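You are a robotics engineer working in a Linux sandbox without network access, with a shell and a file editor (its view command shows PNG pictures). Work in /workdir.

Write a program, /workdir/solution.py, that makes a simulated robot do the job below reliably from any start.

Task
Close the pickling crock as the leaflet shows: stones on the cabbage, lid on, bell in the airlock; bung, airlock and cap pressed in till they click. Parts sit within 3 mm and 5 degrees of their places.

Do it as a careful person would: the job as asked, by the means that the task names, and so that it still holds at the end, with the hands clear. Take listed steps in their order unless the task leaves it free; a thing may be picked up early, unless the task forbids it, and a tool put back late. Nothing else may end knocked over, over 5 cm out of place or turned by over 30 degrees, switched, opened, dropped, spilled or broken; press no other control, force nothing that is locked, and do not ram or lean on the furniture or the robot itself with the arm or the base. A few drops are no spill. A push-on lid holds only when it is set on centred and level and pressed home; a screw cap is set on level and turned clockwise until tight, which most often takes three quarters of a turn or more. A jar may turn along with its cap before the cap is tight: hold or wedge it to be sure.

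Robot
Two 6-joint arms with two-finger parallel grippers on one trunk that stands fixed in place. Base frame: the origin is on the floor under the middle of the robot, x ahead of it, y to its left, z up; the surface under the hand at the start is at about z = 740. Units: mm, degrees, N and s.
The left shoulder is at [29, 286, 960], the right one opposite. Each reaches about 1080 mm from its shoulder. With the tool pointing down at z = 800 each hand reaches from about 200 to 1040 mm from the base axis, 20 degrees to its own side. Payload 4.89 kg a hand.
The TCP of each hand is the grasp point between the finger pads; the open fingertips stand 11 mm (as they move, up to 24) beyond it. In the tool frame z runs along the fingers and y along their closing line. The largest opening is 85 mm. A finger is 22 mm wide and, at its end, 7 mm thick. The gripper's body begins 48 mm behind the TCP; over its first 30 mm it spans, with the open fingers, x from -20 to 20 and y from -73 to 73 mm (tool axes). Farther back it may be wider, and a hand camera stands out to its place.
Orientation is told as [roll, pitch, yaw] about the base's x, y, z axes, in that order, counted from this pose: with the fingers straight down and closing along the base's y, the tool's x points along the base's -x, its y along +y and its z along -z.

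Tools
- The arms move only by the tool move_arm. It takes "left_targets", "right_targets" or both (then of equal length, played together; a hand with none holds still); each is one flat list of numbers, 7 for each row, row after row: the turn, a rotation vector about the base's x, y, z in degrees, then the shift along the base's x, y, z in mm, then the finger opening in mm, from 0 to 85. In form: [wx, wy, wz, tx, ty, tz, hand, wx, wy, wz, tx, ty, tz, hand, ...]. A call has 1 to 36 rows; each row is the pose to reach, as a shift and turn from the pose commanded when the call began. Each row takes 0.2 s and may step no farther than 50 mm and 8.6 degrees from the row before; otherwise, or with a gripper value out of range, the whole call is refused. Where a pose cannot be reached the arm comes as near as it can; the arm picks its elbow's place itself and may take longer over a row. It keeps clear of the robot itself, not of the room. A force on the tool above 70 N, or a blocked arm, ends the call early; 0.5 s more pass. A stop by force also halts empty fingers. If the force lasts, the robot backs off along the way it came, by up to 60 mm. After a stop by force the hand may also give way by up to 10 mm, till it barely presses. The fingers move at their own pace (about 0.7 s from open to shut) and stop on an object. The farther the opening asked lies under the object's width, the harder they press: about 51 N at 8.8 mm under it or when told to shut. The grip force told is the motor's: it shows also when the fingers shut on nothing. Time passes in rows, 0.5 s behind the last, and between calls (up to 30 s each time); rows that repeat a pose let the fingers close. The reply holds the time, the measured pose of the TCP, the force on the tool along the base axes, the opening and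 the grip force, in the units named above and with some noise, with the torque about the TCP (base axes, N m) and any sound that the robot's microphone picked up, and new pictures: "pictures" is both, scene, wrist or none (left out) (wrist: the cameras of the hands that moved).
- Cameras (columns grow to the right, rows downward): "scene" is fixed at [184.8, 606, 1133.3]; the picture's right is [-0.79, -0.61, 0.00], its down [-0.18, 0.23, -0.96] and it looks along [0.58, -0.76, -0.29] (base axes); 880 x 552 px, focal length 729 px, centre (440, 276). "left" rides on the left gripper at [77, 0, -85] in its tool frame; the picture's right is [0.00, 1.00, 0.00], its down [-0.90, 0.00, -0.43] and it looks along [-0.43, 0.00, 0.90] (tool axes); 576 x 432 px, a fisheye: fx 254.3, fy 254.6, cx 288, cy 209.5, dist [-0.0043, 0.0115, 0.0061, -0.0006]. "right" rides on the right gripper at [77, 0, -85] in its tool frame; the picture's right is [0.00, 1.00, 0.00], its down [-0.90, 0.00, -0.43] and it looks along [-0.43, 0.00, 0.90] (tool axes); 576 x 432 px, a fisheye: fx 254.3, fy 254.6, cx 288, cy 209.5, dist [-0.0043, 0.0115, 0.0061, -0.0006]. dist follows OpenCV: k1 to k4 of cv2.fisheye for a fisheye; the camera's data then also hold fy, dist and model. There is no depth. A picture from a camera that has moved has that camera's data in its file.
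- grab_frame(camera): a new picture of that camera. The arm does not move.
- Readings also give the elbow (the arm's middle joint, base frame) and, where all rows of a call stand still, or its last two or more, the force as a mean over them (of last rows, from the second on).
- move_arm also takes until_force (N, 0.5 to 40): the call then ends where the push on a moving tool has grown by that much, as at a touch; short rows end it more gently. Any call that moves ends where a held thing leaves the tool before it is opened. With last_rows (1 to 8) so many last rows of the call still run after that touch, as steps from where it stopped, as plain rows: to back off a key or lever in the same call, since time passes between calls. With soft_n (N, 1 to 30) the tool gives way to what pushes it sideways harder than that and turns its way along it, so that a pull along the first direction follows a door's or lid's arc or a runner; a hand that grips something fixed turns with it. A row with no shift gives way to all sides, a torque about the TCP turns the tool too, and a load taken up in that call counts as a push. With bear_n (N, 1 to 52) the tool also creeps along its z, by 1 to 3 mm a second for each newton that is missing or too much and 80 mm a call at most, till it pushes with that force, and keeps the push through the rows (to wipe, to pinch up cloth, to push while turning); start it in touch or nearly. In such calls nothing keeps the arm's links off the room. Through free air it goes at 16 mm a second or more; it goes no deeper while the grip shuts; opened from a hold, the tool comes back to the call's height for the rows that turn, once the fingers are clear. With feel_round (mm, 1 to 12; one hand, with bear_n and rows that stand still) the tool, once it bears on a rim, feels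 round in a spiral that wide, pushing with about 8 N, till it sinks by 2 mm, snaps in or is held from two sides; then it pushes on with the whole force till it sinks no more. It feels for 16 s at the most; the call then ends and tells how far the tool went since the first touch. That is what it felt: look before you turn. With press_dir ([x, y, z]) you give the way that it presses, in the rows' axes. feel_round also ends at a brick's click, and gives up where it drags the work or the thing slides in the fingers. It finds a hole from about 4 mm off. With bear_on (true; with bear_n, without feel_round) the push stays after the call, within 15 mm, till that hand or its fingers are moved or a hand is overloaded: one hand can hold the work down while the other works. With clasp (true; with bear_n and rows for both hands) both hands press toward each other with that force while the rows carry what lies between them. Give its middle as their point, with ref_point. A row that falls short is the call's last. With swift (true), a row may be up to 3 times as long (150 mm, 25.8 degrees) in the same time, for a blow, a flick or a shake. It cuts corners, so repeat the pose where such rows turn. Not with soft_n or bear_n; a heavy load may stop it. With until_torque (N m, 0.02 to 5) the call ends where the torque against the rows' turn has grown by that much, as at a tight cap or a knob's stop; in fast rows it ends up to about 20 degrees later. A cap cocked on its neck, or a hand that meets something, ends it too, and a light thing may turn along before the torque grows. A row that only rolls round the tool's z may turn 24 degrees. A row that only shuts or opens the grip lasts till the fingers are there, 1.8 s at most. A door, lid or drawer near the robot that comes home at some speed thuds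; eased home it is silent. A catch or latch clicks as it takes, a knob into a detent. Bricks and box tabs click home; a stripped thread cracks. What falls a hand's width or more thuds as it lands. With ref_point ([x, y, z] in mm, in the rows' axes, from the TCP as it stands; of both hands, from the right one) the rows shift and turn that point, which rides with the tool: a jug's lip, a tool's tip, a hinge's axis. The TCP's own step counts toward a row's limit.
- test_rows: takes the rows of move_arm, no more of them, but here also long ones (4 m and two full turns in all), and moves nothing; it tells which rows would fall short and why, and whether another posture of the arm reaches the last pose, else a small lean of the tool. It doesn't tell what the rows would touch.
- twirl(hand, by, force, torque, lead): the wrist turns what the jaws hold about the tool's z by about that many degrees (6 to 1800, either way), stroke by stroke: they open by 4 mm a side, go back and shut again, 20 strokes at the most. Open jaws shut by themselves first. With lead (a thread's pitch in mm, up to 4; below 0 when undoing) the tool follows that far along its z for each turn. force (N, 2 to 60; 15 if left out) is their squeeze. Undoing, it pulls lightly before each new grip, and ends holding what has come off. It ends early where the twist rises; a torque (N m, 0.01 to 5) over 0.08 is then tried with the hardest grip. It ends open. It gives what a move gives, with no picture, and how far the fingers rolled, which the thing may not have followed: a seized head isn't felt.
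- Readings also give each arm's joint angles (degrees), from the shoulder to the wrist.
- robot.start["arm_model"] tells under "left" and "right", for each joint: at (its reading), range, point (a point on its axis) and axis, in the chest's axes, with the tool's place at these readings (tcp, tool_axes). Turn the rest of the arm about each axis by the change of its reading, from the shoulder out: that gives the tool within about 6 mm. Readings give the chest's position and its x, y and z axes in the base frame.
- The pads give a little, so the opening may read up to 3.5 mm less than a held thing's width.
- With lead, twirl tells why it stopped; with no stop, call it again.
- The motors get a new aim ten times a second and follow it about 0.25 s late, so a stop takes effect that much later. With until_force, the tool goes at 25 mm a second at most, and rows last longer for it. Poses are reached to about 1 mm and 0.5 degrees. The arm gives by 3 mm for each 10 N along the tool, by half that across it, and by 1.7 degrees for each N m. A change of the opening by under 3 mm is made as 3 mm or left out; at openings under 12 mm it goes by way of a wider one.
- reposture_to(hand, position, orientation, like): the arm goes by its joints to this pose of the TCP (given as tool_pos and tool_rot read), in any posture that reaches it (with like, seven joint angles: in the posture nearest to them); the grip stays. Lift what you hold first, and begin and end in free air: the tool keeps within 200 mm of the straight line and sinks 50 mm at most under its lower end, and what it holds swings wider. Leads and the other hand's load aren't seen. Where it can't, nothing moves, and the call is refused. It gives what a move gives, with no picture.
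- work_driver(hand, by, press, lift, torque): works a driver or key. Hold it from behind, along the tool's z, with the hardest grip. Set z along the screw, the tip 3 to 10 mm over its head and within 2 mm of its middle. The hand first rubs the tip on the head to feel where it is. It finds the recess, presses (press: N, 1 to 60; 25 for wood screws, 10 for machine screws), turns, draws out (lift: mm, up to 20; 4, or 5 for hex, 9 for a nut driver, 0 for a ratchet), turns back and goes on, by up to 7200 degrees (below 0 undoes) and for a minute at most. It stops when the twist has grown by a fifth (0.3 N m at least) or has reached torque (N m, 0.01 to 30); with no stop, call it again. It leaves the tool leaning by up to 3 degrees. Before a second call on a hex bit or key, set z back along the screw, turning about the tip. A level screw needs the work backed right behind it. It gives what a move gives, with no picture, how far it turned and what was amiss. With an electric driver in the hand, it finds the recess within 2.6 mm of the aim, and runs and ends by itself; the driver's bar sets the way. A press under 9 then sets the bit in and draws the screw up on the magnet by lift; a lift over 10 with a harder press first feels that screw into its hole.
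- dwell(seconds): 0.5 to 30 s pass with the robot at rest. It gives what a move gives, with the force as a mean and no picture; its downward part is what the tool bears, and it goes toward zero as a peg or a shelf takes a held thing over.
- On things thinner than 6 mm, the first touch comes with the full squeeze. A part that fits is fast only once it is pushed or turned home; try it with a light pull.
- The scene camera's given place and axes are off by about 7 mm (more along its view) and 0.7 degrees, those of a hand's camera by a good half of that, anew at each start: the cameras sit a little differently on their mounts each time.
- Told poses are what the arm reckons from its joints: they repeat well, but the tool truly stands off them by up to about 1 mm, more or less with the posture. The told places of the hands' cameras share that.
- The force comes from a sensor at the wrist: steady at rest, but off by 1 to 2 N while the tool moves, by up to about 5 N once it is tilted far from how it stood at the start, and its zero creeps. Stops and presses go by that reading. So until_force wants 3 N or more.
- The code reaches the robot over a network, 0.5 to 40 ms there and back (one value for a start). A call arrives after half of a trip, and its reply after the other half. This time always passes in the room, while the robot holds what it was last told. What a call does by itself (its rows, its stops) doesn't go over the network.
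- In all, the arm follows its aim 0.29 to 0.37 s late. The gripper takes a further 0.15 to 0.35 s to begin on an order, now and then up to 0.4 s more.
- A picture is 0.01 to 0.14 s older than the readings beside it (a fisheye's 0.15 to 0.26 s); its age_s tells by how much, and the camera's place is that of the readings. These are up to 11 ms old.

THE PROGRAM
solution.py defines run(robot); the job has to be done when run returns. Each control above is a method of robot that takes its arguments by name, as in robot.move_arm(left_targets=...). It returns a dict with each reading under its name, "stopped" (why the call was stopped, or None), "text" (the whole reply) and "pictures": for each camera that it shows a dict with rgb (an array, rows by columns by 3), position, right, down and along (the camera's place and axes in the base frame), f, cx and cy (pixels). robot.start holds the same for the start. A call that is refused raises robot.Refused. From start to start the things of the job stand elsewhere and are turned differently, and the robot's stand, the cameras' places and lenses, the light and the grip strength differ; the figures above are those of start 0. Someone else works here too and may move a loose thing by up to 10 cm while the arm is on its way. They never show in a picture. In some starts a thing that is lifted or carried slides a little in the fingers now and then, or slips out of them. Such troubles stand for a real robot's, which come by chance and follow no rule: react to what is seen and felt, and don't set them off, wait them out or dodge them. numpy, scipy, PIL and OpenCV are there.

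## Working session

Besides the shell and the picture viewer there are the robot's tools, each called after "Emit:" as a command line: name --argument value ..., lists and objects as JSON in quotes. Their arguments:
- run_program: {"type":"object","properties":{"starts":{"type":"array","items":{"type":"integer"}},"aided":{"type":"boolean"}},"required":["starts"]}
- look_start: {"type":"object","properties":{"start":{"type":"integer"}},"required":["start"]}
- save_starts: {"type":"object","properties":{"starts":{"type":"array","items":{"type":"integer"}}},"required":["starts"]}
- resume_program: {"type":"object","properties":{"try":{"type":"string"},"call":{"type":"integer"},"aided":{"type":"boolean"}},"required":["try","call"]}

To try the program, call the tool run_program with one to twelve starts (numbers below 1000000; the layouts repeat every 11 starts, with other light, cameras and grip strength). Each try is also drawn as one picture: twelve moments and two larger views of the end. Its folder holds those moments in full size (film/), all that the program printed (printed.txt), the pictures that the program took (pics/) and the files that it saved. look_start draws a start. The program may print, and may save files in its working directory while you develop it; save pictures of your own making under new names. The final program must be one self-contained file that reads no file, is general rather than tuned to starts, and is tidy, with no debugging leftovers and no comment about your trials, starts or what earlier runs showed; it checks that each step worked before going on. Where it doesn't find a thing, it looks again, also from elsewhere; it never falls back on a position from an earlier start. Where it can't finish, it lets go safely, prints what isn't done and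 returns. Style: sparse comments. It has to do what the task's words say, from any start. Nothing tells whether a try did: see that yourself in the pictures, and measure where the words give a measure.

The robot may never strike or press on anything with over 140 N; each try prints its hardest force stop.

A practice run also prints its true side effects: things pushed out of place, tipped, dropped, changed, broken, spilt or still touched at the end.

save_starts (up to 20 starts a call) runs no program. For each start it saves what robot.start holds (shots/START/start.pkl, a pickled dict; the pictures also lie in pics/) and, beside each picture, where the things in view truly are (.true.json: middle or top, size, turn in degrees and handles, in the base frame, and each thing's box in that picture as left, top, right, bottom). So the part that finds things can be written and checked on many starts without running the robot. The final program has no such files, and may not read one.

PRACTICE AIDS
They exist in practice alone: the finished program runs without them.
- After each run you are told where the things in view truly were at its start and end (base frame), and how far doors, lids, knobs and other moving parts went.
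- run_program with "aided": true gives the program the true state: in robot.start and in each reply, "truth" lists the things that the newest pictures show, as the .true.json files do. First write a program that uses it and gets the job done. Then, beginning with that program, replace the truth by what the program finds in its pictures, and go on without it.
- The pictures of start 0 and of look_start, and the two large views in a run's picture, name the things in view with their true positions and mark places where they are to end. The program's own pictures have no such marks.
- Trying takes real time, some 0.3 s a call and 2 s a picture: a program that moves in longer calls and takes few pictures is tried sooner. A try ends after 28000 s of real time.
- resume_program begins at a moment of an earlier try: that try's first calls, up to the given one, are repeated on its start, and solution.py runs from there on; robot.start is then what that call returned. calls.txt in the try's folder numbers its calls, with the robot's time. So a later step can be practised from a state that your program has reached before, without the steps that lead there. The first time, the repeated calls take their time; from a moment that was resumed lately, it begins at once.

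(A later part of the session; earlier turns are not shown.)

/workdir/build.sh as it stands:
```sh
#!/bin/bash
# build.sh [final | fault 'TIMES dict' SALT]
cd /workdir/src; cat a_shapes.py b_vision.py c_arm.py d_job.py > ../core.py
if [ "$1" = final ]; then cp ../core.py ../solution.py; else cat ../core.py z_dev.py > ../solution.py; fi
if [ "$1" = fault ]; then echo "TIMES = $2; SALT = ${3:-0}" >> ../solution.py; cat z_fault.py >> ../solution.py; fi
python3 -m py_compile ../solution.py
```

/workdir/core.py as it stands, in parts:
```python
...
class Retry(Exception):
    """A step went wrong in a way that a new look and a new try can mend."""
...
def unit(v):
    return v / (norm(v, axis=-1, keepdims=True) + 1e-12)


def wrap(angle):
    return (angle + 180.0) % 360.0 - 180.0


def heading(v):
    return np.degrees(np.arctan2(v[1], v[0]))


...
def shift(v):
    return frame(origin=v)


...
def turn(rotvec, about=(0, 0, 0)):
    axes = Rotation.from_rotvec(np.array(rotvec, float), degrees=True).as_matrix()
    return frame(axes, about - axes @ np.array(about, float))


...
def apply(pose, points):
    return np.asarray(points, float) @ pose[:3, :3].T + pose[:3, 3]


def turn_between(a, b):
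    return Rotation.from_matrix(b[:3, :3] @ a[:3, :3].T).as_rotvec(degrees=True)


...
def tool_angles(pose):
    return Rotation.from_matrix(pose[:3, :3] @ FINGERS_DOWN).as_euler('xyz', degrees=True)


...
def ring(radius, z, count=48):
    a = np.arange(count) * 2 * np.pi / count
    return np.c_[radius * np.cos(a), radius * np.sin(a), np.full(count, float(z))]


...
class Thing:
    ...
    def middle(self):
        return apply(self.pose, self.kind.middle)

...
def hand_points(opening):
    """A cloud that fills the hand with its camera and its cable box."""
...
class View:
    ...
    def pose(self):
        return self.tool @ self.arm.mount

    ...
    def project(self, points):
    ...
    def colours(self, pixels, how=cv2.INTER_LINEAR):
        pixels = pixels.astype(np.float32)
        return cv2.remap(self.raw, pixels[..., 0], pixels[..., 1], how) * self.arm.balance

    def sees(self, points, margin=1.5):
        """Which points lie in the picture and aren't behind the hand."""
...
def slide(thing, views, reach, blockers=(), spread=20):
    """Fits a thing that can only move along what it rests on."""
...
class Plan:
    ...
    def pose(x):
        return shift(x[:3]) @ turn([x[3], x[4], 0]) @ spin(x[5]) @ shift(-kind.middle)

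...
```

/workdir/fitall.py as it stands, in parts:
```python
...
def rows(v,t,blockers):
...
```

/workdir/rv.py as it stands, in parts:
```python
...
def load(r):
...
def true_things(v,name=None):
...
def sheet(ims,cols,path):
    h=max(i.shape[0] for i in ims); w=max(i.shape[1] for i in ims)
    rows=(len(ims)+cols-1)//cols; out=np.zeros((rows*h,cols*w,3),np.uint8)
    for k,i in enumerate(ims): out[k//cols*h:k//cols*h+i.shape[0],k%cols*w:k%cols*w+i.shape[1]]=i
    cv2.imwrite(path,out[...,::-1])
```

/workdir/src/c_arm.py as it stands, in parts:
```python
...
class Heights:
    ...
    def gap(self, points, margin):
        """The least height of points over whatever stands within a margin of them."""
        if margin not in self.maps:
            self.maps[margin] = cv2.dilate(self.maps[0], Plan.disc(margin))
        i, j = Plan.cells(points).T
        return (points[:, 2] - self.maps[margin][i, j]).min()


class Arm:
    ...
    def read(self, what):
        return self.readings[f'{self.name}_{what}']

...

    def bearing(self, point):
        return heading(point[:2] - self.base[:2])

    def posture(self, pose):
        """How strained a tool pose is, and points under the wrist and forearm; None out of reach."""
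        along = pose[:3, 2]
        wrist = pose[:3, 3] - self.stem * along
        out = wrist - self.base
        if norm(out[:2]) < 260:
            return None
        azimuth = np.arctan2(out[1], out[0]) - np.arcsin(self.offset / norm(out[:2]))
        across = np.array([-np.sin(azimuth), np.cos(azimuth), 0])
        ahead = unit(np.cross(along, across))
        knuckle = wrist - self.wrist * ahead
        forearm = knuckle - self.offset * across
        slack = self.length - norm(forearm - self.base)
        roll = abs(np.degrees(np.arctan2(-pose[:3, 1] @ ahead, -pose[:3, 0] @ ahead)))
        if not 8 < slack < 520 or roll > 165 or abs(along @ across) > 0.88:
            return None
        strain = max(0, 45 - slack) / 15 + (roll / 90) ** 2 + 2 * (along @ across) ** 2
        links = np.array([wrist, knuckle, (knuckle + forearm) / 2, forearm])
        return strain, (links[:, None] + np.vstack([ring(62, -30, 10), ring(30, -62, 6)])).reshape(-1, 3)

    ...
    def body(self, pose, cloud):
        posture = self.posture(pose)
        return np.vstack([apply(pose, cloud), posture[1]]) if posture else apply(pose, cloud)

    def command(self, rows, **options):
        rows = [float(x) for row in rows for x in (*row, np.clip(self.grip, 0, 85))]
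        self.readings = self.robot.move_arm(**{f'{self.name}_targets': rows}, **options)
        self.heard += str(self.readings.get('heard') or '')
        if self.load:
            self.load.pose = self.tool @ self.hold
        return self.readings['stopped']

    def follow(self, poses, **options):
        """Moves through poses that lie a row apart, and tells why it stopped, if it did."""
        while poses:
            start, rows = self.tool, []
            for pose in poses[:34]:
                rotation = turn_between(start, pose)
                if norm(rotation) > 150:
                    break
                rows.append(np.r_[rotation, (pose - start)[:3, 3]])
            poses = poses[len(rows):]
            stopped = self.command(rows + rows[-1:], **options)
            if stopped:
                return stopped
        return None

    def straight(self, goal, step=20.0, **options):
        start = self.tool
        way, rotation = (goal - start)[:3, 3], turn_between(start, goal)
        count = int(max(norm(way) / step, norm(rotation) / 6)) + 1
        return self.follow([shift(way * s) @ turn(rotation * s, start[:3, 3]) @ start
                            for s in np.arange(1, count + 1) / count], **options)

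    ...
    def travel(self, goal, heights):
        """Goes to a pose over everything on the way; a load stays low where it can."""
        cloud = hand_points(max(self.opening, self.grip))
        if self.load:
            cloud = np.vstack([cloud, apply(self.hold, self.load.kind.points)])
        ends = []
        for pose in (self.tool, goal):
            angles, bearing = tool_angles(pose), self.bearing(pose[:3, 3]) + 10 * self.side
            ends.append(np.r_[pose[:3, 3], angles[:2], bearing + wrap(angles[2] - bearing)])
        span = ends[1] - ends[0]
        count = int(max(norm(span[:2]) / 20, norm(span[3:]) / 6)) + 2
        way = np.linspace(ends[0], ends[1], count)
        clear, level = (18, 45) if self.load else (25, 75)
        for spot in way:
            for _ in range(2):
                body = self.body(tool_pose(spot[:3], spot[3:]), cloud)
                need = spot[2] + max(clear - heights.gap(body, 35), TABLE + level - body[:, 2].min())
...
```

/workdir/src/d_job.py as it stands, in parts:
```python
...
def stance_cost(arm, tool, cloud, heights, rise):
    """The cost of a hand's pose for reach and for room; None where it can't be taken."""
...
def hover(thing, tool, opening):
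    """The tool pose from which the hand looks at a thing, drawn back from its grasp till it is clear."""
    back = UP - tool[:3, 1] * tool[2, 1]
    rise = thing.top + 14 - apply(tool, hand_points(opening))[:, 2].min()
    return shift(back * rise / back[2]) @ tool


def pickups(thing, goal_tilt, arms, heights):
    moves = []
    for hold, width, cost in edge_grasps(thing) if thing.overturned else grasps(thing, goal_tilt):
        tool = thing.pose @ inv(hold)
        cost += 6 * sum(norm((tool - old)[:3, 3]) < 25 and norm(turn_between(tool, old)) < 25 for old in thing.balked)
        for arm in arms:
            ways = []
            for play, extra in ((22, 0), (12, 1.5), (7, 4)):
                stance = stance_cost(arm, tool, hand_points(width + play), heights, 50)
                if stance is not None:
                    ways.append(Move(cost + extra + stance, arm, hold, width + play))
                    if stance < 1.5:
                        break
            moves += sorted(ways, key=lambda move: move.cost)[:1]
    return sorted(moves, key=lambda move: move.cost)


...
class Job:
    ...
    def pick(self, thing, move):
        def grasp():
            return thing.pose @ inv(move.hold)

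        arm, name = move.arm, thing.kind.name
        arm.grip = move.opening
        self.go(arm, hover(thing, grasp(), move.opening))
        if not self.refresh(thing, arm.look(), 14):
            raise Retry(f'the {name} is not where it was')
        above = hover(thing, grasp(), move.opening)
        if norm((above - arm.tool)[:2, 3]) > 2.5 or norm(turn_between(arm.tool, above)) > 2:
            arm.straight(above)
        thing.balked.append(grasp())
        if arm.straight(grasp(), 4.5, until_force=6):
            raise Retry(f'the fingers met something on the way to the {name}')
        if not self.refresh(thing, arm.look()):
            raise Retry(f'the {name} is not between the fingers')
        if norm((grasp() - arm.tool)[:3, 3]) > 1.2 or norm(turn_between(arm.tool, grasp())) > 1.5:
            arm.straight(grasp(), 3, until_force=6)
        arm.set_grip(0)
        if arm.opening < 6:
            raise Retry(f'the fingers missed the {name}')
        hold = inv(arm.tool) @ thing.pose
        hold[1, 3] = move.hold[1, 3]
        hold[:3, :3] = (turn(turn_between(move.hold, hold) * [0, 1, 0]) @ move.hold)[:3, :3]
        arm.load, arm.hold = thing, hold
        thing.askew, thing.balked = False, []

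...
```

View /workdir/runs/024_start37/film.png

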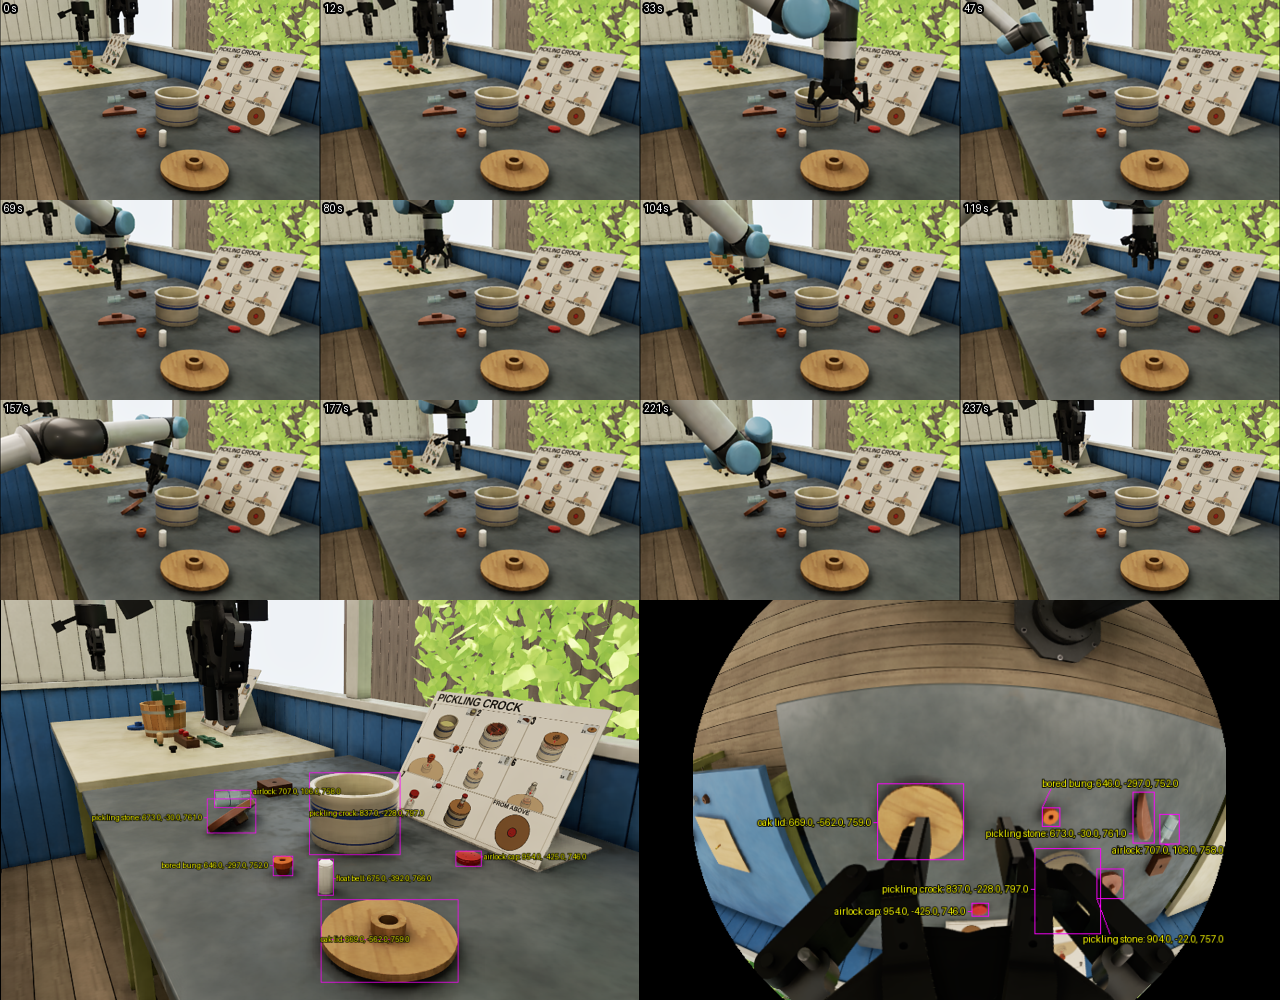

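```bash
cd /workdir; python3 - <<'E'
import re
p='src/c_arm.py'; s=open(p).read()
s=s.replace('''    def posture(self, pose):
        """How strained a tool pose is, and points under the wrist and forearm; None out of reach."""
        along = pose[:3, 2]
        wrist = pose[:3, 3] - self.stem * along
        out = wrist - self.base
        if norm(out[:2]) < 260:
            return None
        azimuth = np.arctan2(out[1], out[0]) - np.arcsin(self.offset / norm(out[:2]))
        across''','''    def azimuth(self, wrist):
        out = (wrist - self.base)[:2]
        return np.arctan2(out[1], out[0]) - np.arcsin(self.offset / max(norm(out), 260))

    def posture(self, pose):
        """How strained a tool pose is, and points under the wrist and forearm; None out of reach."""
        along = pose[:3, 2]
        wrist = pose[:3, 3] - self.stem * along
        if norm((wrist - self.base)[:2]) < 260:
            return None
        azimuth = self.azimuth(wrist)
        across''')
s=s.replace('''        roll = abs(np.degrees(np.arctan2(-pose[:3, 1] @ ahead, -pose[:3, 0] @ ahead)))
        if not 8 < slack < 520 or roll > 165 or abs(along @ across) > 0.88:
            return None''','''        roll = np.degrees(np.arctan2(-pose[:3, 1] @ ahead, -pose[:3, 0] @ ahead))
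        yaw = wrap(heading(-pose[:3, 0]) - np.degrees(azimuth))
        if not 8 < slack < 520 or abs(roll) > 165 or abs(roll - yaw) > 90 or abs(along @ across) > 0.88:
            return None''')
s=s.replace('''            angles, bearing = tool_angles(pose), self.bearing(pose[:3, 3]) + 10 * self.side
            ends.append(np.r_[pose[:3, 3], angles[:2], bearing + wrap(angles[2] - bearing)])''','''            angles, azimuth = tool_angles(pose), np.degrees(self.azimuth(apply(pose, [0, 0, -self.stem])))
            ends.append(np.r_[pose[:3, 3], angles[:2], azimuth + wrap(angles[2] - azimuth)])''')
s=s.replace('''            poses = poses[len(rows):]
            stopped = self.command(rows + rows[-1:], **options)
            if stopped:
                return stopped
        return None''','''            stopped = self.command(rows + rows[-1:], **options)
            aim, poses = poses[len(rows) - 1], poses[len(rows):]
            if stopped or poses and not self.at(aim, 5, 2):
                return stopped or 'fell short of its way'
        return None''')
s=s.replace('''    def bearing(self, point):''','''    def at(self, pose, distance, angle):
        return norm((pose - self.tool)[:3, 3]) < distance and norm(turn_between(self.tool, pose)) < angle

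    def bearing(self, point):''')
open(p,'w').write(s)
p='src/d_job.py'; s=open(p).read()
s=s.replace('''        if norm((grasp() - arm.tool)[:3, 3]) > 1.2 or norm(turn_between(arm.tool, grasp())) > 1.5:
            arm.straight(grasp(), 3, until_force=6)
''','''        if not arm.at(grasp(), 1.2, 1.5):
            arm.straight(grasp(), 3, until_force=6)
        if not arm.at(grasp(), 5, 5):
            raise Retry(f'the fingers did not get round the {name}')
''')
s=s.replace('''                stance = stance_cost(arm, tool, hand_points(width + play), heights, 50)
                if stance is not None:
''','''                cloud = hand_points(width + play)
                stance = stance_cost(arm, tool, cloud, heights, 50)
                if stance is not None and open_way(arm, tool, hover(thing, tool, width + play), cloud, heights):
''')
s=s.replace('''def pickups(thing''','''def open_way(arm, tool, above, cloud, heights):
    """Whether a slanting way down to a grasp is free."""
    way = (above - tool)[:3, 3]
    poses = [shift(share * way) @ tool for share in (0.35, 0.7, 1)] if norm(way[:2]) > 2 else []
    return all(arm.posture(pose) and heights.gap(arm.body(pose, cloud), 5) > 3 for pose in poses)


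def pickups(thing''')
open(p,'w').write(s)
E
./build.sh; grep -l "out of reach" runs/0*/log.txt; grep -h "out of reach" runs/013*/log.txt | cut -c1-220 | head; ./lg 024_start41 "^287" 12 30; ./lg 024_start38 "^287" 8 40
```

```text
runs/020_start23/log.txt
runs/022_start29/log.txt
runs/024_start37/log.txt
266 479.7 lower False F[-0.2 -0.2 0.3] foot-seat 19.1
270 483.8 r lid [853.1, -310.5, 866.0] t0.0 err [-0.9, -0.5, 0.0] T0 q[0.94]
270 483.8 seen_in_seat True bell [853.7, -310.1, 926.0] t0.0 err [-0.3, -0.1, -0.0] T0 q[1.0]
270 483.8 inspect True off [0.6 0.4 0. ]
270 483.8 plan cap pick [0.0, -16.0, 75.0] right final cost 1.8 open 65 place [853.0, -311.0, 976.0] [-0.0, -16.0, -0.0]
272 488.0 r cap [879.7, -466.6, 746.0] t0.0 err [-0.3, -0.6, 0.0] T0 q[0.99]
274 489.8 r cap [879.8, -466.5, 746.0] t0.0 err [-0.2, -0.5, 0.0] T0 q[1.0]
275 492.0 pick w42.8 f47 F[ 0.5 -0.5 0. ]
277 495.8 INJECTED cap row 2 [ 878. -460. 883.]
Trying again: the right arm let the held thing go.
281 502.9 r lid [853.4, -310.1, 866.0] t0.0 err [-0.6, -0.1, 0.0] T0 q[0.97]
281 502.9 seen_in_seat False cap [878.2, -459.5, 882.9] t0.3 err [29.2, 37.5, 136.9] T180 q[0.0]
287 511.9 examine at [ 878. -460.]: cap [848.8, -497.5, 746.0] t0.0 err [-0.2, -0.5, 0.0] T180 q0.89 (2.9s)
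287 511.9 plan cap pick [-0.0, 0.0, -15.0] right final cost 0.0 open 65 place [853.0, -310.0, 974.0] [0.0, 0.0, 0.0]
289 518.4 r cap [848.2, -496.7, 746.0] t0.0 err [-0.8, 0.3, 0.0] T180 q[0.97]
291 520.2 r cap [848.4, -496.6, 746.0] t0.0 err [-0.6, 0.4, 0.0] T180 q[0.96]
292 522.0 pick w42.8 f47 F[-0.7 -0.2 0.2]
294 525.4 ch cap [853.1, -310.3, 970.7] t0.3 err [0.1, 0.7, -1.3] T178 q[0.98, 0.98] w42.8
294 525.4 r lid [853.8, -310.5, 866.0] t0.0 err [-0.2, -0.5, 0.0] T0 q[1.0]
295 527.1 lower True F[-0.7 -0.6 -0.1] foot-seat 8.1
297 528.0 ch cap [854.3, -310.6, 970.7] t0.5 err [0.3, 0.4, -0.3] T179 q[0.97, 0.98] w42.8
297 528.0 r lid [853.1, -310.3, 866.0] t0.0 err [-0.9, -0.3, 0.0] T0 q[0.99]
298 529.7 lower True F[ 0. -0.3 -0.1] foot-seat 7.9
300 530.6 ch cap [852.7, -311.1, 970.5] t0.3 err [-0.3, 0.9, -0.5] T178 q[0.98, 0.98] w42.8
300 530.6 r lid [853.2, -310.1, 866.0] t0.0 err [-0.8, -0.1, 0.0] T0 q[0.99]
301 532.1 lower True F[-1. 0.2 0.6] foot-seat 8.1
303 533.1 ch cap [853.1, -310.6, 970.9] t0.2 err [0.1, 0.4, -0.1] T179 q[0.96, 0.96] w42.8
303 533.1 r lid [853.2, -310.2, 866.0] t0.0 err [-0.8, -0.2, 0.0] T0 q[1.0]
305 534.1 ch cap [853.4, -308.0, 970.5] t0.2 err [0.4, 1.0, -0.5] T179 q[0.96, 0.96] w42.8
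305 534.1 r lid [853.3, -310.0, 866.0] t0.0 err [-0.7, 0.0, 0.0] T0 q[1.0]
306 535.6 lower True F[-0.7 -0.4 0.5] foot-seat 8.1
308 536.6 ch cap [853.3, -309.8, 970.5] t0.3 err [0.3, 0.2, -0.5] T178 q[0.96, 0.96] w42.8
308 536.6 r lid [853.1, -310.1, 866.0] t0.0 err [-0.9, -0.1, 0.0] T0 q[1.0]
310 537.7 ch cap [853.4, -311.4, 971.5] t0.2 err [-0.6, 0.6, -0.5] T179 q[0.97, 0.96] w42.8
310 537.7 r lid [853.1, -310.3, 866.0] t0.0 err [-0.9, -0.3, 0.0] T0 q[1.0]
311 539.2 lower True F[-0.1 0. 0.7] foot-seat 8.1
313 540.2 ch cap [852.9, -309.3, 970.8] t0.2 err [-0.1, 0.7, -0.2] T179 q[0.96, 0.96] w42.8
313 540.2 r lid [853.1, -310.0, 866.0] t0.0 err [-0.9, -0.0, 0.0] T0 q[1.0]
315 541.2 ch cap [856.0, -310.2, 971.0] t0.6 err [0.0, 0.8, -1.0] T178 q[0.96, 0.96] w42.8
315 541.2 r lid [853.3, -309.9, 866.0] t0.0 err [-0.7, 0.1, 0.0] T0 q[1.0]
316 542.7 lower True F[-1.7 -0.2 0.4] foot-seat 8.3
318 543.7 ch cap [853.4, -309.9, 970.8] t0.2 err [0.4, 0.1, -0.2] T179 q[0.96, 0.96] w42.8
318 543.7 r lid [853.2, -310.1, 866.0] t0.0 err [-0.8, -0.1, 0.0] T0 q[1.0]
269 496.3 r bell [657.8, -125.9, 766.0] t0.0 err [-0.2, 1.1, -0.0] T0 q[1.0]
270 498.2 pick w23.6 f47 F[-0.1 0. 0.6]
271 501.3 !! ['heard: thud, thud']
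272 503.4 INJECTED bell row 9 [ 794. -173. 990.]
Trying again: the right arm let the held thing go.
275 507.5 r lid [794.6, -172.3, 866.0] t0.0 err [-0.4, -0.3, 0.0] T0 q[1.0]
275 507.5 seen_in_seat False bell [794.2, -172.7, 990.5] t0.1 err [269.2, -86.7, 238.5] T90 q[0.11]
281 517.0 examine at [ 794. -173.]: bell [519.4, -89.4, 752.1] t90.0 err [-5.6, -3.4, 0.1] T90 q0.39 (5.5s)
287 532.8 examine at [519. -89.]: bell [525.7, -85.4, 752.1] t90.0 err [0.7, 0.6, 0.1] T90 q1.00 (4.4s)
287 532.8 plan bell pick [0.0, 30.0, 24.0] right RELAY cost 4.6 open 46 place [520.0, -4.0, 802.0] [-0.0, -60.0, 30.0]
289 541.8 r bell [524.9, -85.6, 752.1] t90.0 err [-0.1, 0.4, 0.1] T90 q[0.89]
291 544.3 r bell [525.0, -85.3, 752.1] t90.0 err [-0.0, 0.7, 0.1] T90 q[0.92]
292 546.2 pick w24.0 f48 F[1.3 1.4 1.7]
294 550.5 ch bell [533.5, 3.5, 793.3] t0.4 err [-1.5, -0.5, 3.3] T179 q[0.43, 0.36] w24.0
296 553.9 lower True F[-2.8 -3.2 -1. ] foot-seat -156.7
299 557.1 r bell [537.4, 4.9, 766.0] t0.0 err [2.4, 1.9, -0.0] T180 q[0.93]
299 557.1 plan bell pick [0.0, -0.0, 30.0] right final cost 0.0 open 46 place [795.0, -172.0, 983.0] [0.0, 0.0, 15.0]
301 560.4 r bell [535.5, 3.9, 766.0] t0.0 err [0.5, 0.9, -0.0] T180 q[1.0]
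303 562.5 r bell [535.4, 4.0, 766.0] t0.0 err [0.4, 1.0, -0.0] T180 q[0.96]
304 564.4 pick w24.0 f48 F[-0.1 -0.3 0.4]
306 568.5 ch bell [795.1, -172.3, 990.3] t0.2 err [1.1, 0.7, 0.3] T180 q[0.71, 0.71] w24.0
306 568.5 r lid [794.6, -172.3, 866.0] t0.0 err [-0.4, -0.3, 0.0] T0 q[0.97]
307 571.4 lower True F[-0.5 0.4 1.2] foot-seat 36.1
309 573.0 ch bell [794.0, -172.4, 990.7] t0.4 err [1.0, 0.6, -0.3] T180 q[0.73, 0.78] w24.0
309 573.0 r lid [794.6, -172.4, 866.0] t0.0 err [-0.4, -0.4, 0.0] T0 q[0.98]
311 574.2 ch bell [795.8, -171.3, 991.9] t0.1 err [0.8, 0.7, -0.1] T180 q[0.74, 0.72] w24.0
311 574.2 r lid [794.5, -172.1, 866.0] t0.0 err [-0.5, -0.1, 0.0] T0 q[0.98]
312 577.0 lower True F[-0.4 -0.2 1. ] foot-seat 36.2
314 578.7 ch bell [794.2, -172.0, 990.9] t0.2 err [1.2, 1.0, -0.1] T180 q[0.76, 0.75] w24.0
314 578.7 r lid [794.7, -172.0, 866.0] t0.0 err [-0.3, 0.0, 0.0] T0 q[0.98]
315 581.5 lower True F[ 0.1 -0.1 1.1] foot-seat 36.0
317 583.2 ch bell [794.6, -172.3, 991.2] t0.2 err [0.6, 0.7, 0.2] T180 q[0.76, 0.74] w24.0
317 583.2 r lid [794.8, -172.3, 866.0] t0.0 err [-0.2, -0.3, 0.0] T0 q[0.97]
318 586.0 lower True F[-0.4 0.1 1.3] foot-seat 36.0
320 587.7 ch bell [794.1, -172.0, 991.2] t0.2 err [1.1, 1.0, 0.2] T180 q[0.73, 0.71] w24.0
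320 587.7 r lid [794.7, -172.2, 866.0] t0.0 err [-0.3, -0.2, 0.0] T0 q[0.98]
322 588.8 ch bell [794.4, -173.8, 991.1] t0.4 err [0.4, 1.2, 0.1] T180 q[0.68, 0.75] w24.0
322 588.8 r lid [794.2, -172.1, 866.0] t0.0 err [-0.8, -0.1, 0.0] T0 q[0.97]
323 591.6 lower True F[ 0.4 -0.3 1.3] foot-seat 36.4
325 593.3 ch bell [794.6, -171.5, 990.9] t0.1 err [0.6, 0.5, -0.1] T180 q[0.72, 0.72] w24.0
325 593.3 r lid [794.6, -172.0, 866.0] t0.0 err [-0.4, -0.0, 0.0] T0 q[0.99]
327 594.4 ch bell [796.8, -171.1, 990.9] t0.1 err [0.8, 0.9, -0.1] T180 q[0.71, 0.73] w24.0
327 594.4 r lid [794.5, -171.9, 866.0] t0.0 err [-0.5, 0.1, 0.0] T0 q[0.98]
328 597.2 lower True F[ 0. -0.7 0.8] foot-seat 36.2
330 598.9 ch bell [794.2, -172.5, 990.8] t0.3 err [1.2, 0.5, -0.2] T180 q[0.73, 0.76] w24.0
330 598.9 r lid [794.9, -172.1, 866.0] t0.0 err [-0.1, -0.1, 0.0] T0 q[0.97]
332 600.0 ch bell [792.4, -172.3, 990.6] t0.2 err [0.4, 0.7, -0.4] T180 q[0.7, 0.73] w24.0
332 600.0 r lid [794.6, -172.0, 866.0] t0.0 err [-0.4, 0.0, 0.0] T0 q[0.97]
333 602.8 lower True F[-0.1 -0.3 1.8] foot-seat 36.0
```

```bash
cd /workdir; cat rv.py; cat v9.py; cat state.py
```

```text
"""load views from a rec.pkl"""
import pickle, re, sys, glob
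import solution as S
from solution import *
N={v:k for k,v in S._NAMES.items()}
KINDS={k.name:k for k in (LEAFLET,CROCK,HOLDER,STONE,LID,BUNG,AIRLOCK,BELL,CAP)}
class FA: pass
def folder(r): return glob.glob('runs/%03d_*'%r)[0] if isinstance(r,int) else r
def pics(d,e): return sorted([f for f in glob.glob(d+'/pics/*.'+e) if '/000_' not in f and 'true' not in f],key=lambda f:int(f.split('/')[-1].split('_')[0]))
def load(r):
    d=folder(r)
    import os,json
    if os.path.exists(d+'/rec.pkl'): start,log=pickle.load(open(d+'/rec.pkl','rb'))
    else:
        start={}; log=[('x',{},{})]*500
        nums=[int(l.split()[0]) for l in open(d+'/calls.txt') if 'grab' in l]
        for n,f in zip(nums,pics(d,'json')):
            c=os.path.basename(f)[:-5].split('_')[1]
            p=json.load(open(f)); T=frame(np.array([p['right'],p['down'],p['along']]).T,p['position'])@inv(CAMERA_MOUNT)
            log[n-1]=('grab_frame',{'camera':c},{'pictures':{c:p},'left_tool_pos':0,c+'_tool_pos':T[:3,3],c+'_tool_rot':tool_angles(T),c+'_opening':85})
    txt=open(d+('/log.txt' if os.path.exists(d+'/log.txt') else '/printed.txt')).read()
    arms={}
    for n in ('left','right'):
        a=FA(); a.calibrated=True; a.name=n; a.mount=CAMERA_MOUNT.copy(); a.balance=np.ones(3,np.float32)
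        m=re.findall(r'calibrate %s \[(.*?)\] \[(.*?)\]'%n,txt)
        if m:
            t,w=[np.array(x.split(),float) for x in m[-1]]
            a.mount=frame((turn(w)@CAMERA_MOUNT)[:3,:3],CAMERA_MOUNT[:3,3]+t)
        arms[n]=a
    views={}; rd=start; files=iter(pics(d,'png'))
    for i,(name,kw,rep) in enumerate(log,1):
        if 'left_tool_pos' in rep: rd=rep
        if name=='grab_frame' and kw['camera'] in arms:
            a=arms[kw['camera']]; a.tool=tool_pose(rd[a.name+'_tool_pos'],rd[a.name+'_tool_rot']); a.opening=rd[a.name+'_opening']
            p=dict(rep['pictures'][a.name]); p['rgb']=cv2.imread(next(files))[...,::-1].copy()
            v=View(a,p); v.rgb=p['rgb']; v.truth=rep.get('truth') or []; v.n=i; views[i]=v
    for a in arms.values():
        vs=[v for v in views.values() if v.arm is a][:3]
        if vs: c=table_colour(vs); a.grey=c.mean(); a.balance=(c.mean()/c).astype(np.float32)
    src=open(d+'/solution.py').read() if os.path.exists(d+'/solution.py') else ''
    m=re.search(r'^PRESET = (.*)$',src,re.M)
    if m:
        P=eval(m.group(1))
        for n,a in arms.items(): a.mount=np.array(P['mount'][n]); a.balance=np.array(P['balance'][n],np.float32)
    return views,log,start
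def true_things(v,name=None):
    out=[]
    for t in v.truth:
        if t['name'] not in N or t['name']=='leaflet': continue
        k=KINDS[N[t['name']]]
        if name and k.name!=name: continue
        p=spin(t['yaw'])@turn([0,t['tilt'] if t['tilt']>10 else 0,0])@shift(-k.middle)
        c=np.array(t['centre'],float)
        if k is CROCK: c[2]=740+k.middle[2]-0
        out.append(Thing(k,shift(c)@p))
    return out
def draw(v,things=(),scale=2,box=None,reach=4,blockers=(),gain=1):
    im=cv2.resize(np.clip(v.rgb*float(gain),0,255).astype(np.uint8),None,fx=scale,fy=scale,interpolation=cv2.INTER_CUBIC)
    for th in things:
        pts,off,w,g=match(v,th,reach,blockers)
        for p,o,ww in zip(v.project(pts),off,w):
            col=(0,255,0) if ww>0.5 and abs(o)<1 else (255,255,0) if ww>0.5 else (255,0,0)
            cv2.circle(im,tuple(np.rint((p+0.5)*scale-0.5).astype(int).tolist()),1,col,-1)
    if box: im=im[box[1]*scale:box[3]*scale,box[0]*scale:box[2]*scale]
    im=im.copy(); cv2.putText(im,str(v.n),(5,20),0,0.7,(0,255,255),2)
    return im
def sheet(ims,cols,path):
    h=max(i.shape[0] for i in ims); w=max(i.shape[1] for i in ims)
    rows=(len(ims)+cols-1)//cols; out=np.zeros((rows*h,cols*w,3),np.uint8)
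    for k,i in enumerate(ims): out[k//cols*h:k//cols*h+i.shape[0],k%cols*w:k%cols*w+i.shape[1]]=i
    cv2.imwrite(path,out[...,::-1])
"""v9.py RUN:n,n.. [kinds]: pictures with the true outlines' matches"""
from rv import *
ims=[]
for a in sys.argv[1:]:
    d,ns,ks=a.split(':'); V,log,st=load('runs/'+d)
    for n in ns.split(','):
        v=V[min(k for k in V if k>=int(n))]; ims.append(draw(v,[t for t in true_things(v) if t.kind.name in ks.split(',')],1 if len(sys.argv)>3 else 2))
sheet(ims,3 if len(sys.argv)>3 else 2,'v/a.png')
"""job state at the plan calls of a recorded run, rebuilt from its log"""
from rv import *
def state(d,n):
    d='runs/'+d; V,log,st=load(d)
    class R: start=st
    job=Job(R); views=[V[k] for k in sorted(V)[:6]]; job.map_table(views)
    for th in job.things: job.identify(th,views)
    txt=[l for l in open(d+'/log.txt') if l[:3].strip().isdigit() and int(l[:3])<=n]
    for th in job.steps[:sum('inspect True' in l for l in txt)]: th.pose=job.seats(th)[0]; th.done=True
    th=next(t for t in job.steps if not t.done)
    vs=[V[k] for k in sorted(V) if k<=n][-3:]; it=iter(vs); job.look_at=lambda *a: next(it)
    m=re.search(r'examine at \[ *(\S+) +(\S+)\]',[l for l in txt if 'examine' in l][-1])
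    seen,q=job.examine(th,np.array([float(m[1]),float(m[2]),760]),job.rests(th,True),0); th.pose,th.askew=seen.pose,seen.askew
    return job,th
if __name__=='__main__':
  import io,contextlib
  for d,n in [('018_start29',215),('018_start29',231),('018_start34',237),('018_start34',253),('017_start25',266),('018_start32',57),('018_start32',112),('017_start23',55)]:
    with contextlib.redirect_stdout(io.StringIO()): job,th=state(d,n)
    pickle.dump(([(t.kind.name,t.pose,t.done,t.askew) for t in job.things],job.table,job.bare,job.things.index(th)),open('v/state_%s_%d.pkl'%(d,n),'wb'))
    print(d,n,th.kind.name,th.middle.round(),round(th.tilt),round(heading(th.pose[:3,2])))
```

```bash
cd /workdir; cat > v10.py <<'E'
"""v10.py RUN:n,n:kind ...: enlarged crops of a thing"""
from rv import *
ims=[]
for a in sys.argv[1:]:
    d,ns,k=a.split(':'); V,log,st=load('runs/'+d)
    for n in ns.split(','):
        v=V[min(j for j in V if j>=int(n))]
        T=true_things(v,k)
        if not T: continue
        t=T[0]; p=v.project(t.middle[None])[0]; r=int(254*max(t.kind.radius,t.kind.height/2)*1.4/norm(t.middle-v.eye))+4
        im=cv2.getRectSubPix(v.rgb,(2*r,2*r),tuple(map(float,p))); im=cv2.resize(im,(240,240),interpolation=cv2.INTER_CUBIC)
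        cv2.putText(im,'%s %d'%(d[-2:],v.n),(3,14),0,0.5,(0,255,255),1); ims.append(im)
sheet(ims,6,'v/a.png')
E
python3 v10.py 024_start41:283,285,287,289,291,294,272,274:cap 024_start40:272,274:cap 024_start38:283,285,287,289,291,294,299,301,303,306,267,269:bell
```

```text
(no output)
```

View /workdir/v/a.png

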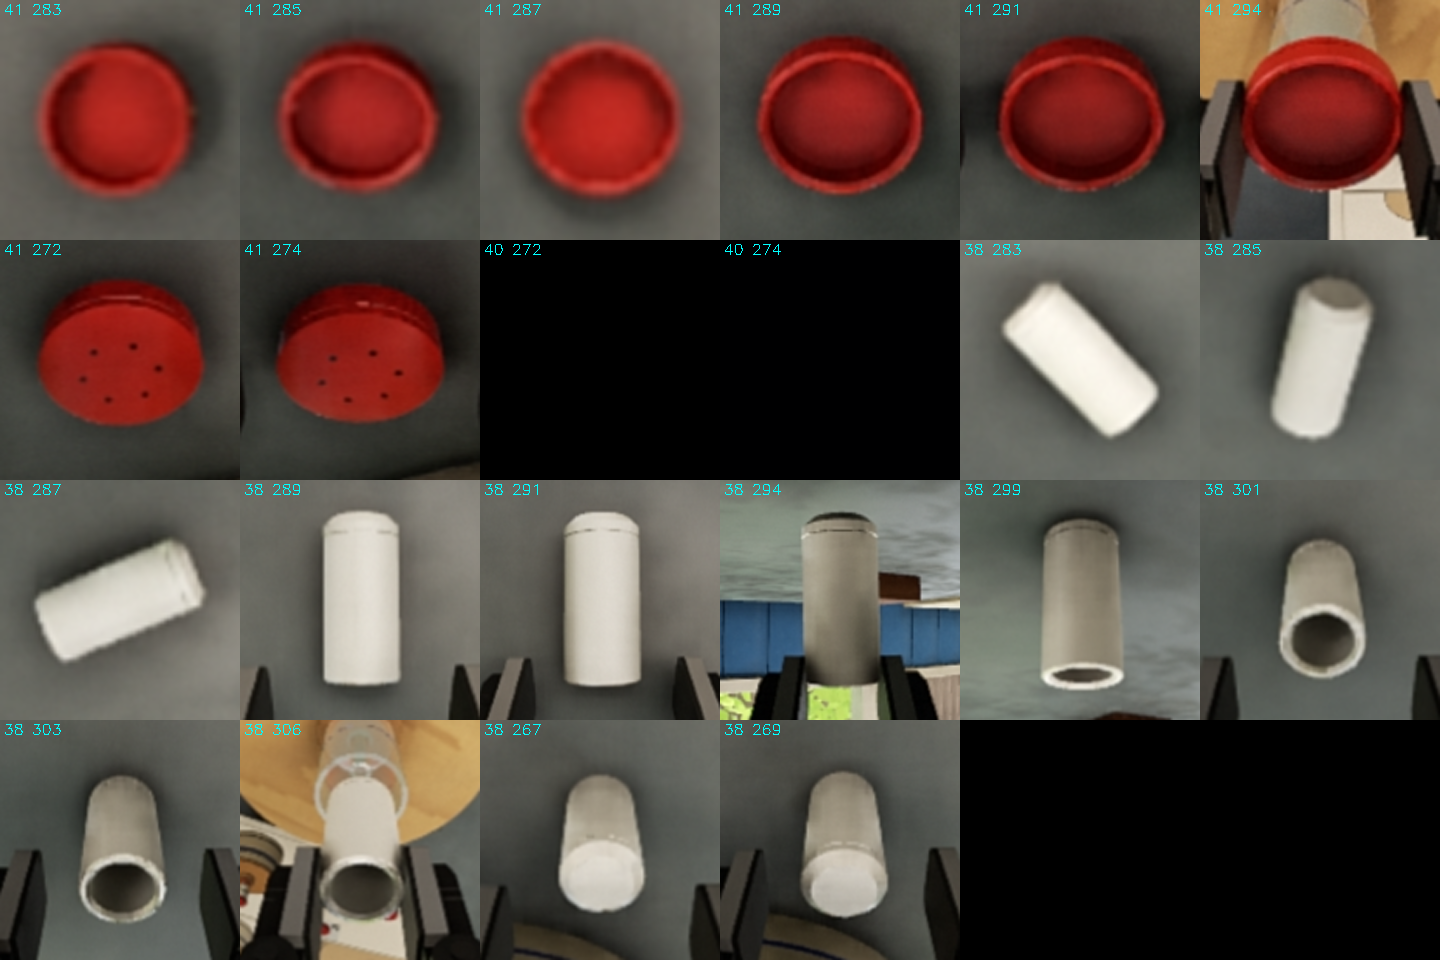

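```bash
cd /workdir; cat > t_hol.py <<'E'
from rv import *
def hol(thing, view):
    kind = thing.kind
    top = thing.pose[:3,2] @ (view.eye - thing.middle) > 0
    rings = np.array([apply(thing.pose, ring(kind.radius - inset, kind.height * top)) for inset in np.arange(0.8, 7, 0.5)])
    light = np.log(view.colours(view.project(rings)).max(-1) + 15)
    d=light[:5].max(0) - light[5:].min(0)
    return bool(top), np.percentile(d,[15,30,50]).round(2)
out=[]
for d in sys.argv[1:]:
  for run in sorted(glob.glob('runs/'+d)):
    V,log,st=load(run)
    for v in V.values():
        for k in ('cap','bell'):
            for t in true_things(v,k):
                dist=norm(t.middle-v.eye)
                if dist>300 or t.middle[2]>800: continue
                c=[slide(Thing(t.kind,turn([0,0,y],t.middle)@t.pose),[v],10) for y in ((0,) if t.rest%180==0 else range(0,180,30))]
                f,q=max(c,key=lambda e:e[1])
                face=abs(f.pose[:3,2]@unit(v.eye-f.middle))
                if q<0.7 or face<0.5 or v.sees(apply(f.pose,f.kind.points)).mean()<0.95: continue
                print(run[5:],v.n,k,t.rest,'d%.0f'%dist,'face %.2f'%face,*hol(f,v))
E
python3 t_hol.py '024_start38' '024_start41' '024_start36' '018*' 2>&1 | awk '{print}' | sort -k3,3 -k4,4n -s | cut -c1-100 | awk 'NR%1==0' | head -150
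```

```text
024_start38 130 bell 0 d289 face 0.90 True [-0.05 -0.03 -0.02]
024_start38 152 bell 0 d297 face 0.92 True [-0.04 -0.03 -0.02]
024_start38 219 bell 0 d281 face 0.91 True [-0.06 -0.04 -0.02]
024_start38 223 bell 0 d276 face 0.93 True [-0.06 -0.02 -0.02]
024_start38 256 bell 0 d180 face 0.79 True [-0.21 -0.15 -0.05]
024_start38 261 bell 0 d271 face 0.94 True [-0.05 -0.03 -0.01]
024_start38 263 bell 0 d281 face 0.73 True [-0.12 -0.09 -0.03]
024_start38 265 bell 0 d265 face 0.96 True [-0.05 -0.03 -0.02]
024_start38 267 bell 0 d162 face 0.88 True [-0.09 -0.03 -0.02]
024_start38 269 bell 0 d142 face 0.84 True [-0.23 -0.19 -0.08]
024_start38 474 bell 0 d161 face 0.88 True [-0.15 -0.1  -0.03]
024_start38 476 bell 0 d142 face 0.84 True [-0.18 -0.16 -0.12]
024_start41 25 bell 0 d265 face 0.80 True [-0.09 -0.05 -0.03]
024_start41 78 bell 0 d282 face 0.93 True [-0.06 -0.03 -0.01]
024_start41 193 bell 0 d283 face 0.94 True [-0.04 -0.03 -0.02]
024_start41 197 bell 0 d295 face 0.90 True [-0.07 -0.04 -0.02]
024_start41 199 bell 0 d195 face 0.85 True [-0.09 -0.06 -0.03]
024_start41 201 bell 0 d159 face 0.77 True [-0.21 -0.15 -0.05]
024_start41 222 bell 0 d169 face 0.90 True [-0.13 -0.09 -0.02]
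024_start41 224 bell 0 d149 face 0.86 True [-0.14 -0.11 -0.06]
024_start41 257 bell 0 d185 face 0.96 True [-0.05 -0.04 -0.03]
024_start41 260 bell 0 d169 face 0.90 True [-0.11 -0.09 -0.02]
024_start41 262 bell 0 d149 face 0.86 True [-0.17 -0.14 -0.12]
024_start36 18 bell 0 d299 face 0.51 True [-0.08 -0.07 -0.05]
024_start36 79 bell 0 d281 face 0.90 True [-0.04 -0.01 -0.01]
024_start36 146 bell 0 d149 face 0.71 True [-0.08 -0.07 -0.04]
024_start36 148 bell 0 d134 face 0.65 True [-0.04 -0.03 -0.02]
024_start36 160 bell 0 d223 face 0.94 True [-0.03 -0.02 -0.02]
024_start36 164 bell 0 d160 face 0.79 True [-0.04 -0.03 -0.02]
024_start36 166 bell 0 d135 face 0.70 True [-0.07 -0.06 -0.03]
024_start36 234 bell 0 d155 face 0.80 True [-0.14 -0.09 -0.03]
024_start36 236 bell 0 d137 face 0.73 True [-0.13 -0.11 -0.09]
024_start36 272 bell 0 d267 face 0.97 True [-0.03 -0.03 -0.02]
024_start36 274 bell 0 d267 face 0.79 True [-0.09 -0.08 -0.02]
024_start36 276 bell 0 d267 face 0.98 True [-0.04 -0.03 -0.02]
024_start36 279 bell 0 d156 face 0.79 True [-0.1  -0.08 -0.06]
024_start36 281 bell 0 d137 face 0.73 True [-0.15 -0.11 -0.09]
018_start29 16 bell 0 d289 face 0.72 True [-0.08 -0.08 -0.04]
018_start29 125 bell 0 d226 face 0.99 True [-0.05 -0.03 -0.02]
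018_start30 77 bell 0 d298 face 0.87 True [-0.1  -0.06 -0.02]
018_start30 83 bell 0 d173 face 0.74 True [-0.22 -0.18 -0.03]
018_start30 85 bell 0 d154 face 0.66 True [-0.22 -0.18 -0.05]
018_start30 213 bell 0 d237 face 0.70 True [-0.18 -0.15 -0.04]
018_start30 237 bell 0 d165 face 0.89 True [-0.18 -0.11 -0.04]
018_start30 239 bell 0 d145 face 0.85 True [-0.23 -0.2  -0.09]
018_start30 266 bell 0 d186 face 0.97 True [-0.06 -0.04 -0.03]
018_start30 269 bell 0 d164 face 0.89 True [-0.17 -0.11 -0.04]
018_start30 271 bell 0 d145 face 0.84 True [-0.22 -0.19 -0.12]
018_start31 260 bell 0 d159 face 0.88 True [-0.11 -0.05 -0.01]
018_start31 262 bell 0 d138 face 0.84 True [-0.16 -0.1  -0.08]
018_start31 309 bell 0 d156 face 0.88 True [-0.1  -0.06 -0.05]
018_start31 311 bell 0 d138 face 0.84 True [-0.15 -0.14 -0.1 ]
018_start31 343 bell 0 d180 face 0.95 True [-0.05 -0.04 -0.03]
018_start31 346 bell 0 d157 face 0.88 True [-0.1  -0.06 -0.05]
018_start31 348 bell 0 d138 face 0.84 True [-0.13 -0.1  -0.09]
018_start32 18 bell 0 d274 face 0.57 True [-0.12 -0.11 -0.05]
018_start33 168 bell 0 d286 face 0.90 True [-0.06 -0.04 -0.03]
018_start33 275 bell 0 d163 face 0.89 True [-0.06 -0.05 -0.01]
018_start33 277 bell 0 d143 face 0.85 True [-0.18 -0.13 -0.09]
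018_start33 286 bell 0 d284 face 0.91 True [-0.06 -0.04 -0.02]
018_start33 288 bell 0 d274 face 0.76 True [-0.1  -0.08 -0.02]
018_start33 290 bell 0 d260 face 0.99 True [-0.03 -0.02 -0.02]
018_start33 292 bell 0 d164 face 0.89 True [-0.04 -0.02  0.01]
018_start33 294 bell 0 d143 face 0.85 True [-0.15 -0.11 -0.07]
018_start34 16 bell 0 d269 face 0.78 True [-0.12 -0.06 -0.02]
024_start38 285 bell 90 d276 face 0.60 True [-0.06 -0.05  0.01]
024_start38 459 bell 90 d136 face 0.81 True [0.21 0.37 0.65]
024_start41 242 bell 90 d283 face 0.62 True [-0.06 -0.05  0.14]
024_start41 246 bell 90 d175 face 0.87 True [-0.05 -0.04  0.12]
024_start41 248 bell 90 d161 face 0.94 True [-0.04 -0.    0.05]
018_start30 255 bell 90 d176 face 0.87 True [-0.1  -0.08  0.24]
018_start30 257 bell 90 d160 face 0.95 True [-0.04  0.    0.12]
018_start31 293 bell 90 d268 face 0.54 False [0.12 0.18 0.39]
018_start31 327 bell 90 d268 face 0.54 False [-0.02 -0.02  0.19]
018_start31 332 bell 90 d171 face 0.86 False [-0.    0.01  0.13]
024_start38 301 bell 180 d161 face 0.89 False [0.87 0.97 1.06]
024_start38 303 bell 180 d141 face 0.84 False [0.81 1.   1.23]
024_start38 343 bell 180 d268 face 0.97 False [0.78 0.8  0.95]
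024_start38 345 bell 180 d267 face 0.79 False [0.84 0.98 1.06]
024_start38 347 bell 180 d267 face 0.98 False [0.89 0.94 1.04]
024_start38 350 bell 180 d161 face 0.88 False [0.88 0.95 1.24]
024_start38 352 bell 180 d142 face 0.84 False [0.79 0.99 1.18]
024_start38 396 bell 180 d268 face 0.97 False [0.8  0.88 1.05]
024_start38 398 bell 180 d267 face 0.79 False [0.79 0.91 1.03]
024_start38 400 bell 180 d267 face 0.98 False [0.81 0.91 0.96]
024_start38 403 bell 180 d162 face 0.88 False [0.83 0.88 1.14]
024_start38 405 bell 180 d142 face 0.84 False [0.71 0.96 1.14]
024_start38 443 bell 180 d268 face 0.97 False [0.81 0.9  1.1 ]
024_start38 445 bell 180 d267 face 0.79 False [0.79 0.92 1.04]
024_start38 447 bell 180 d268 face 0.97 False [0.83 0.89 0.99]
024_start38 449 bell 180 d178 face 0.97 False [0.99 1.03 1.1 ]
024_start38 451 bell 180 d119 face 0.93 False [0.99 1.05 1.16]
024_start38 20 cap 0 d291 face 0.77 True [-0.03 -0.02 -0.01]
024_start38 486 cap 0 d141 face 0.84 True [-0.01 -0.01 -0.  ]
024_start38 488 cap 0 d126 face 0.78 True [-0.02 -0.01 -0.01]
024_start38 497 cap 0 d292 face 0.94 True [-0.02 -0.02 -0.01]
024_start38 501 cap 0 d285 face 0.96 True [-0.02 -0.02 -0.01]
024_start38 503 cap 0 d141 face 0.84 True [-0.01 -0.01  0.  ]
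024_start38 505 cap 0 d126 face 0.78 True [-0.02 -0.01 -0.  ]
024_start41 90 cap 0 d296 face 0.84 True [-0.03 -0.02 -0.01]
024_start41 92 cap 0 d294 face 0.85 True [-0.03 -0.03 -0.02]
024_start41 272 cap 0 d143 face 0.74 True [-0.03 -0.02 -0.01]
024_start41 274 cap 0 d131 face 0.67 True [-0.02 -0.02 -0.01]
024_start36 291 cap 0 d136 face 0.73 True [-0.01 -0.01 -0.  ]
024_start36 293 cap 0 d123 face 0.64 True [-0.02 -0.01 -0.  ]
024_start36 306 cap 0 d287 face 0.96 True [-0.03 -0.02 -0.02]
024_start36 308 cap 0 d137 face 0.73 True [-0.01 -0.01  0.  ]
024_start36 310 cap 0 d125 face 0.65 True [-0.02 -0.02 -0.01]
018_start30 88 cap 0 d291 face 0.83 True [-0.03 -0.03 -0.01]
018_start30 90 cap 0 d291 face 0.84 True [-0.03 -0.03 -0.02]
018_start30 281 cap 0 d139 face 0.72 True [-0.03 -0.02 -0.01]
018_start30 283 cap 0 d126 face 0.63 True [-0.06 -0.03 -0.02]
018_start31 260 cap 0 d223 face 0.71 True [-0.03 -0.02 -0.01]
018_start31 358 cap 0 d137 face 0.83 True [-0.01 -0.01  0.  ]
018_start31 360 cap 0 d122 face 0.78 True [-0.02 -0.01  0.  ]
018_start31 369 cap 0 d287 face 0.94 True [-0.02 -0.02 -0.01]
018_start31 371 cap 0 d278 face 0.80 True [-0.03 -0.02 -0.01]
018_start31 373 cap 0 d273 face 0.99 True [-0.01 -0.01 -0.01]
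018_start31 375 cap 0 d136 face 0.83 True [-0.01 -0.01 -0.  ]
018_start31 377 cap 0 d122 face 0.78 True [-0.01 -0.01 -0.  ]
018_start33 304 cap 0 d142 face 0.85 True [-0.   -0.    0.01]
018_start33 306 cap 0 d127 face 0.80 True [-0.01 -0.    0.01]
018_start33 315 cap 0 d288 face 0.96 True [-0.03 -0.02 -0.02]
018_start33 317 cap 0 d258 face 0.88 True [-0.02 -0.01 -0.  ]
018_start33 319 cap 0 d278 face 1.00 True [-0.02 -0.02 -0.01]
018_start33 321 cap 0 d143 face 0.85 True [-0.01 -0.    0.  ]
018_start33 323 cap 0 d126 face 0.80 True [-0.01 -0.    0.01]
018_start34 20 cap 0 d300 face 0.76 True [-0.03 -0.03 -0.01]
024_start41 285 cap 180 d290 face 0.87 False [0.08 0.12 0.33]
024_start41 289 cap 180 d148 face 0.87 False [0.36 0.42 0.54]
024_start41 291 cap 180 d131 face 0.82 False [0.34 0.48 0.61]
024_start41 331 cap 180 d292 face 0.98 False [0.04 0.07 0.12]
024_start41 333 cap 180 d288 face 0.81 False [0.05 0.09 0.26]
024_start41 335 cap 180 d292 face 0.97 False [0.02 0.09 0.15]
024_start41 338 cap 180 d149 face 0.86 False [0.35 0.45 0.56]
024_start41 340 cap 180 d131 face 0.83 False [0.4  0.51 0.59]
024_start41 377 cap 180 d293 face 0.98 False [0.02 0.07 0.11]
024_start41 379 cap 180 d288 face 0.81 False [0.08 0.15 0.33]
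024_start41 381 cap 180 d293 face 0.97 False [0.02 0.07 0.15]
024_start41 384 cap 180 d148 face 0.86 False [0.35 0.43 0.59]
024_start41 386 cap 180 d132 face 0.82 False [0.38 0.48 0.61]
024_start41 425 cap 180 d293 face 0.97 False [0.02 0.07 0.14]
024_start41 427 cap 180 d288 face 0.81 False [0.02 0.09 0.23]
024_start41 429 cap 180 d292 face 0.97 False [0.02 0.07 0.14]
024_start41 432 cap 180 d148 face 0.86 False [0.36 0.41 0.57]
024_start41 434 cap 180 d132 face 0.82 False [0.41 0.49 0.6 ]
024_start41 476 cap 180 d293 face 0.97 False [0.01 0.05 0.08]
024_start41 478 cap 180 d288 face 0.81 False [0.04 0.06 0.2 ]
024_start41 480 cap 180 d292 face 0.97 False [0.07 0.11 0.16]
024_start41 483 cap 180 d148 face 0.87 False [0.4  0.44 0.57]
```

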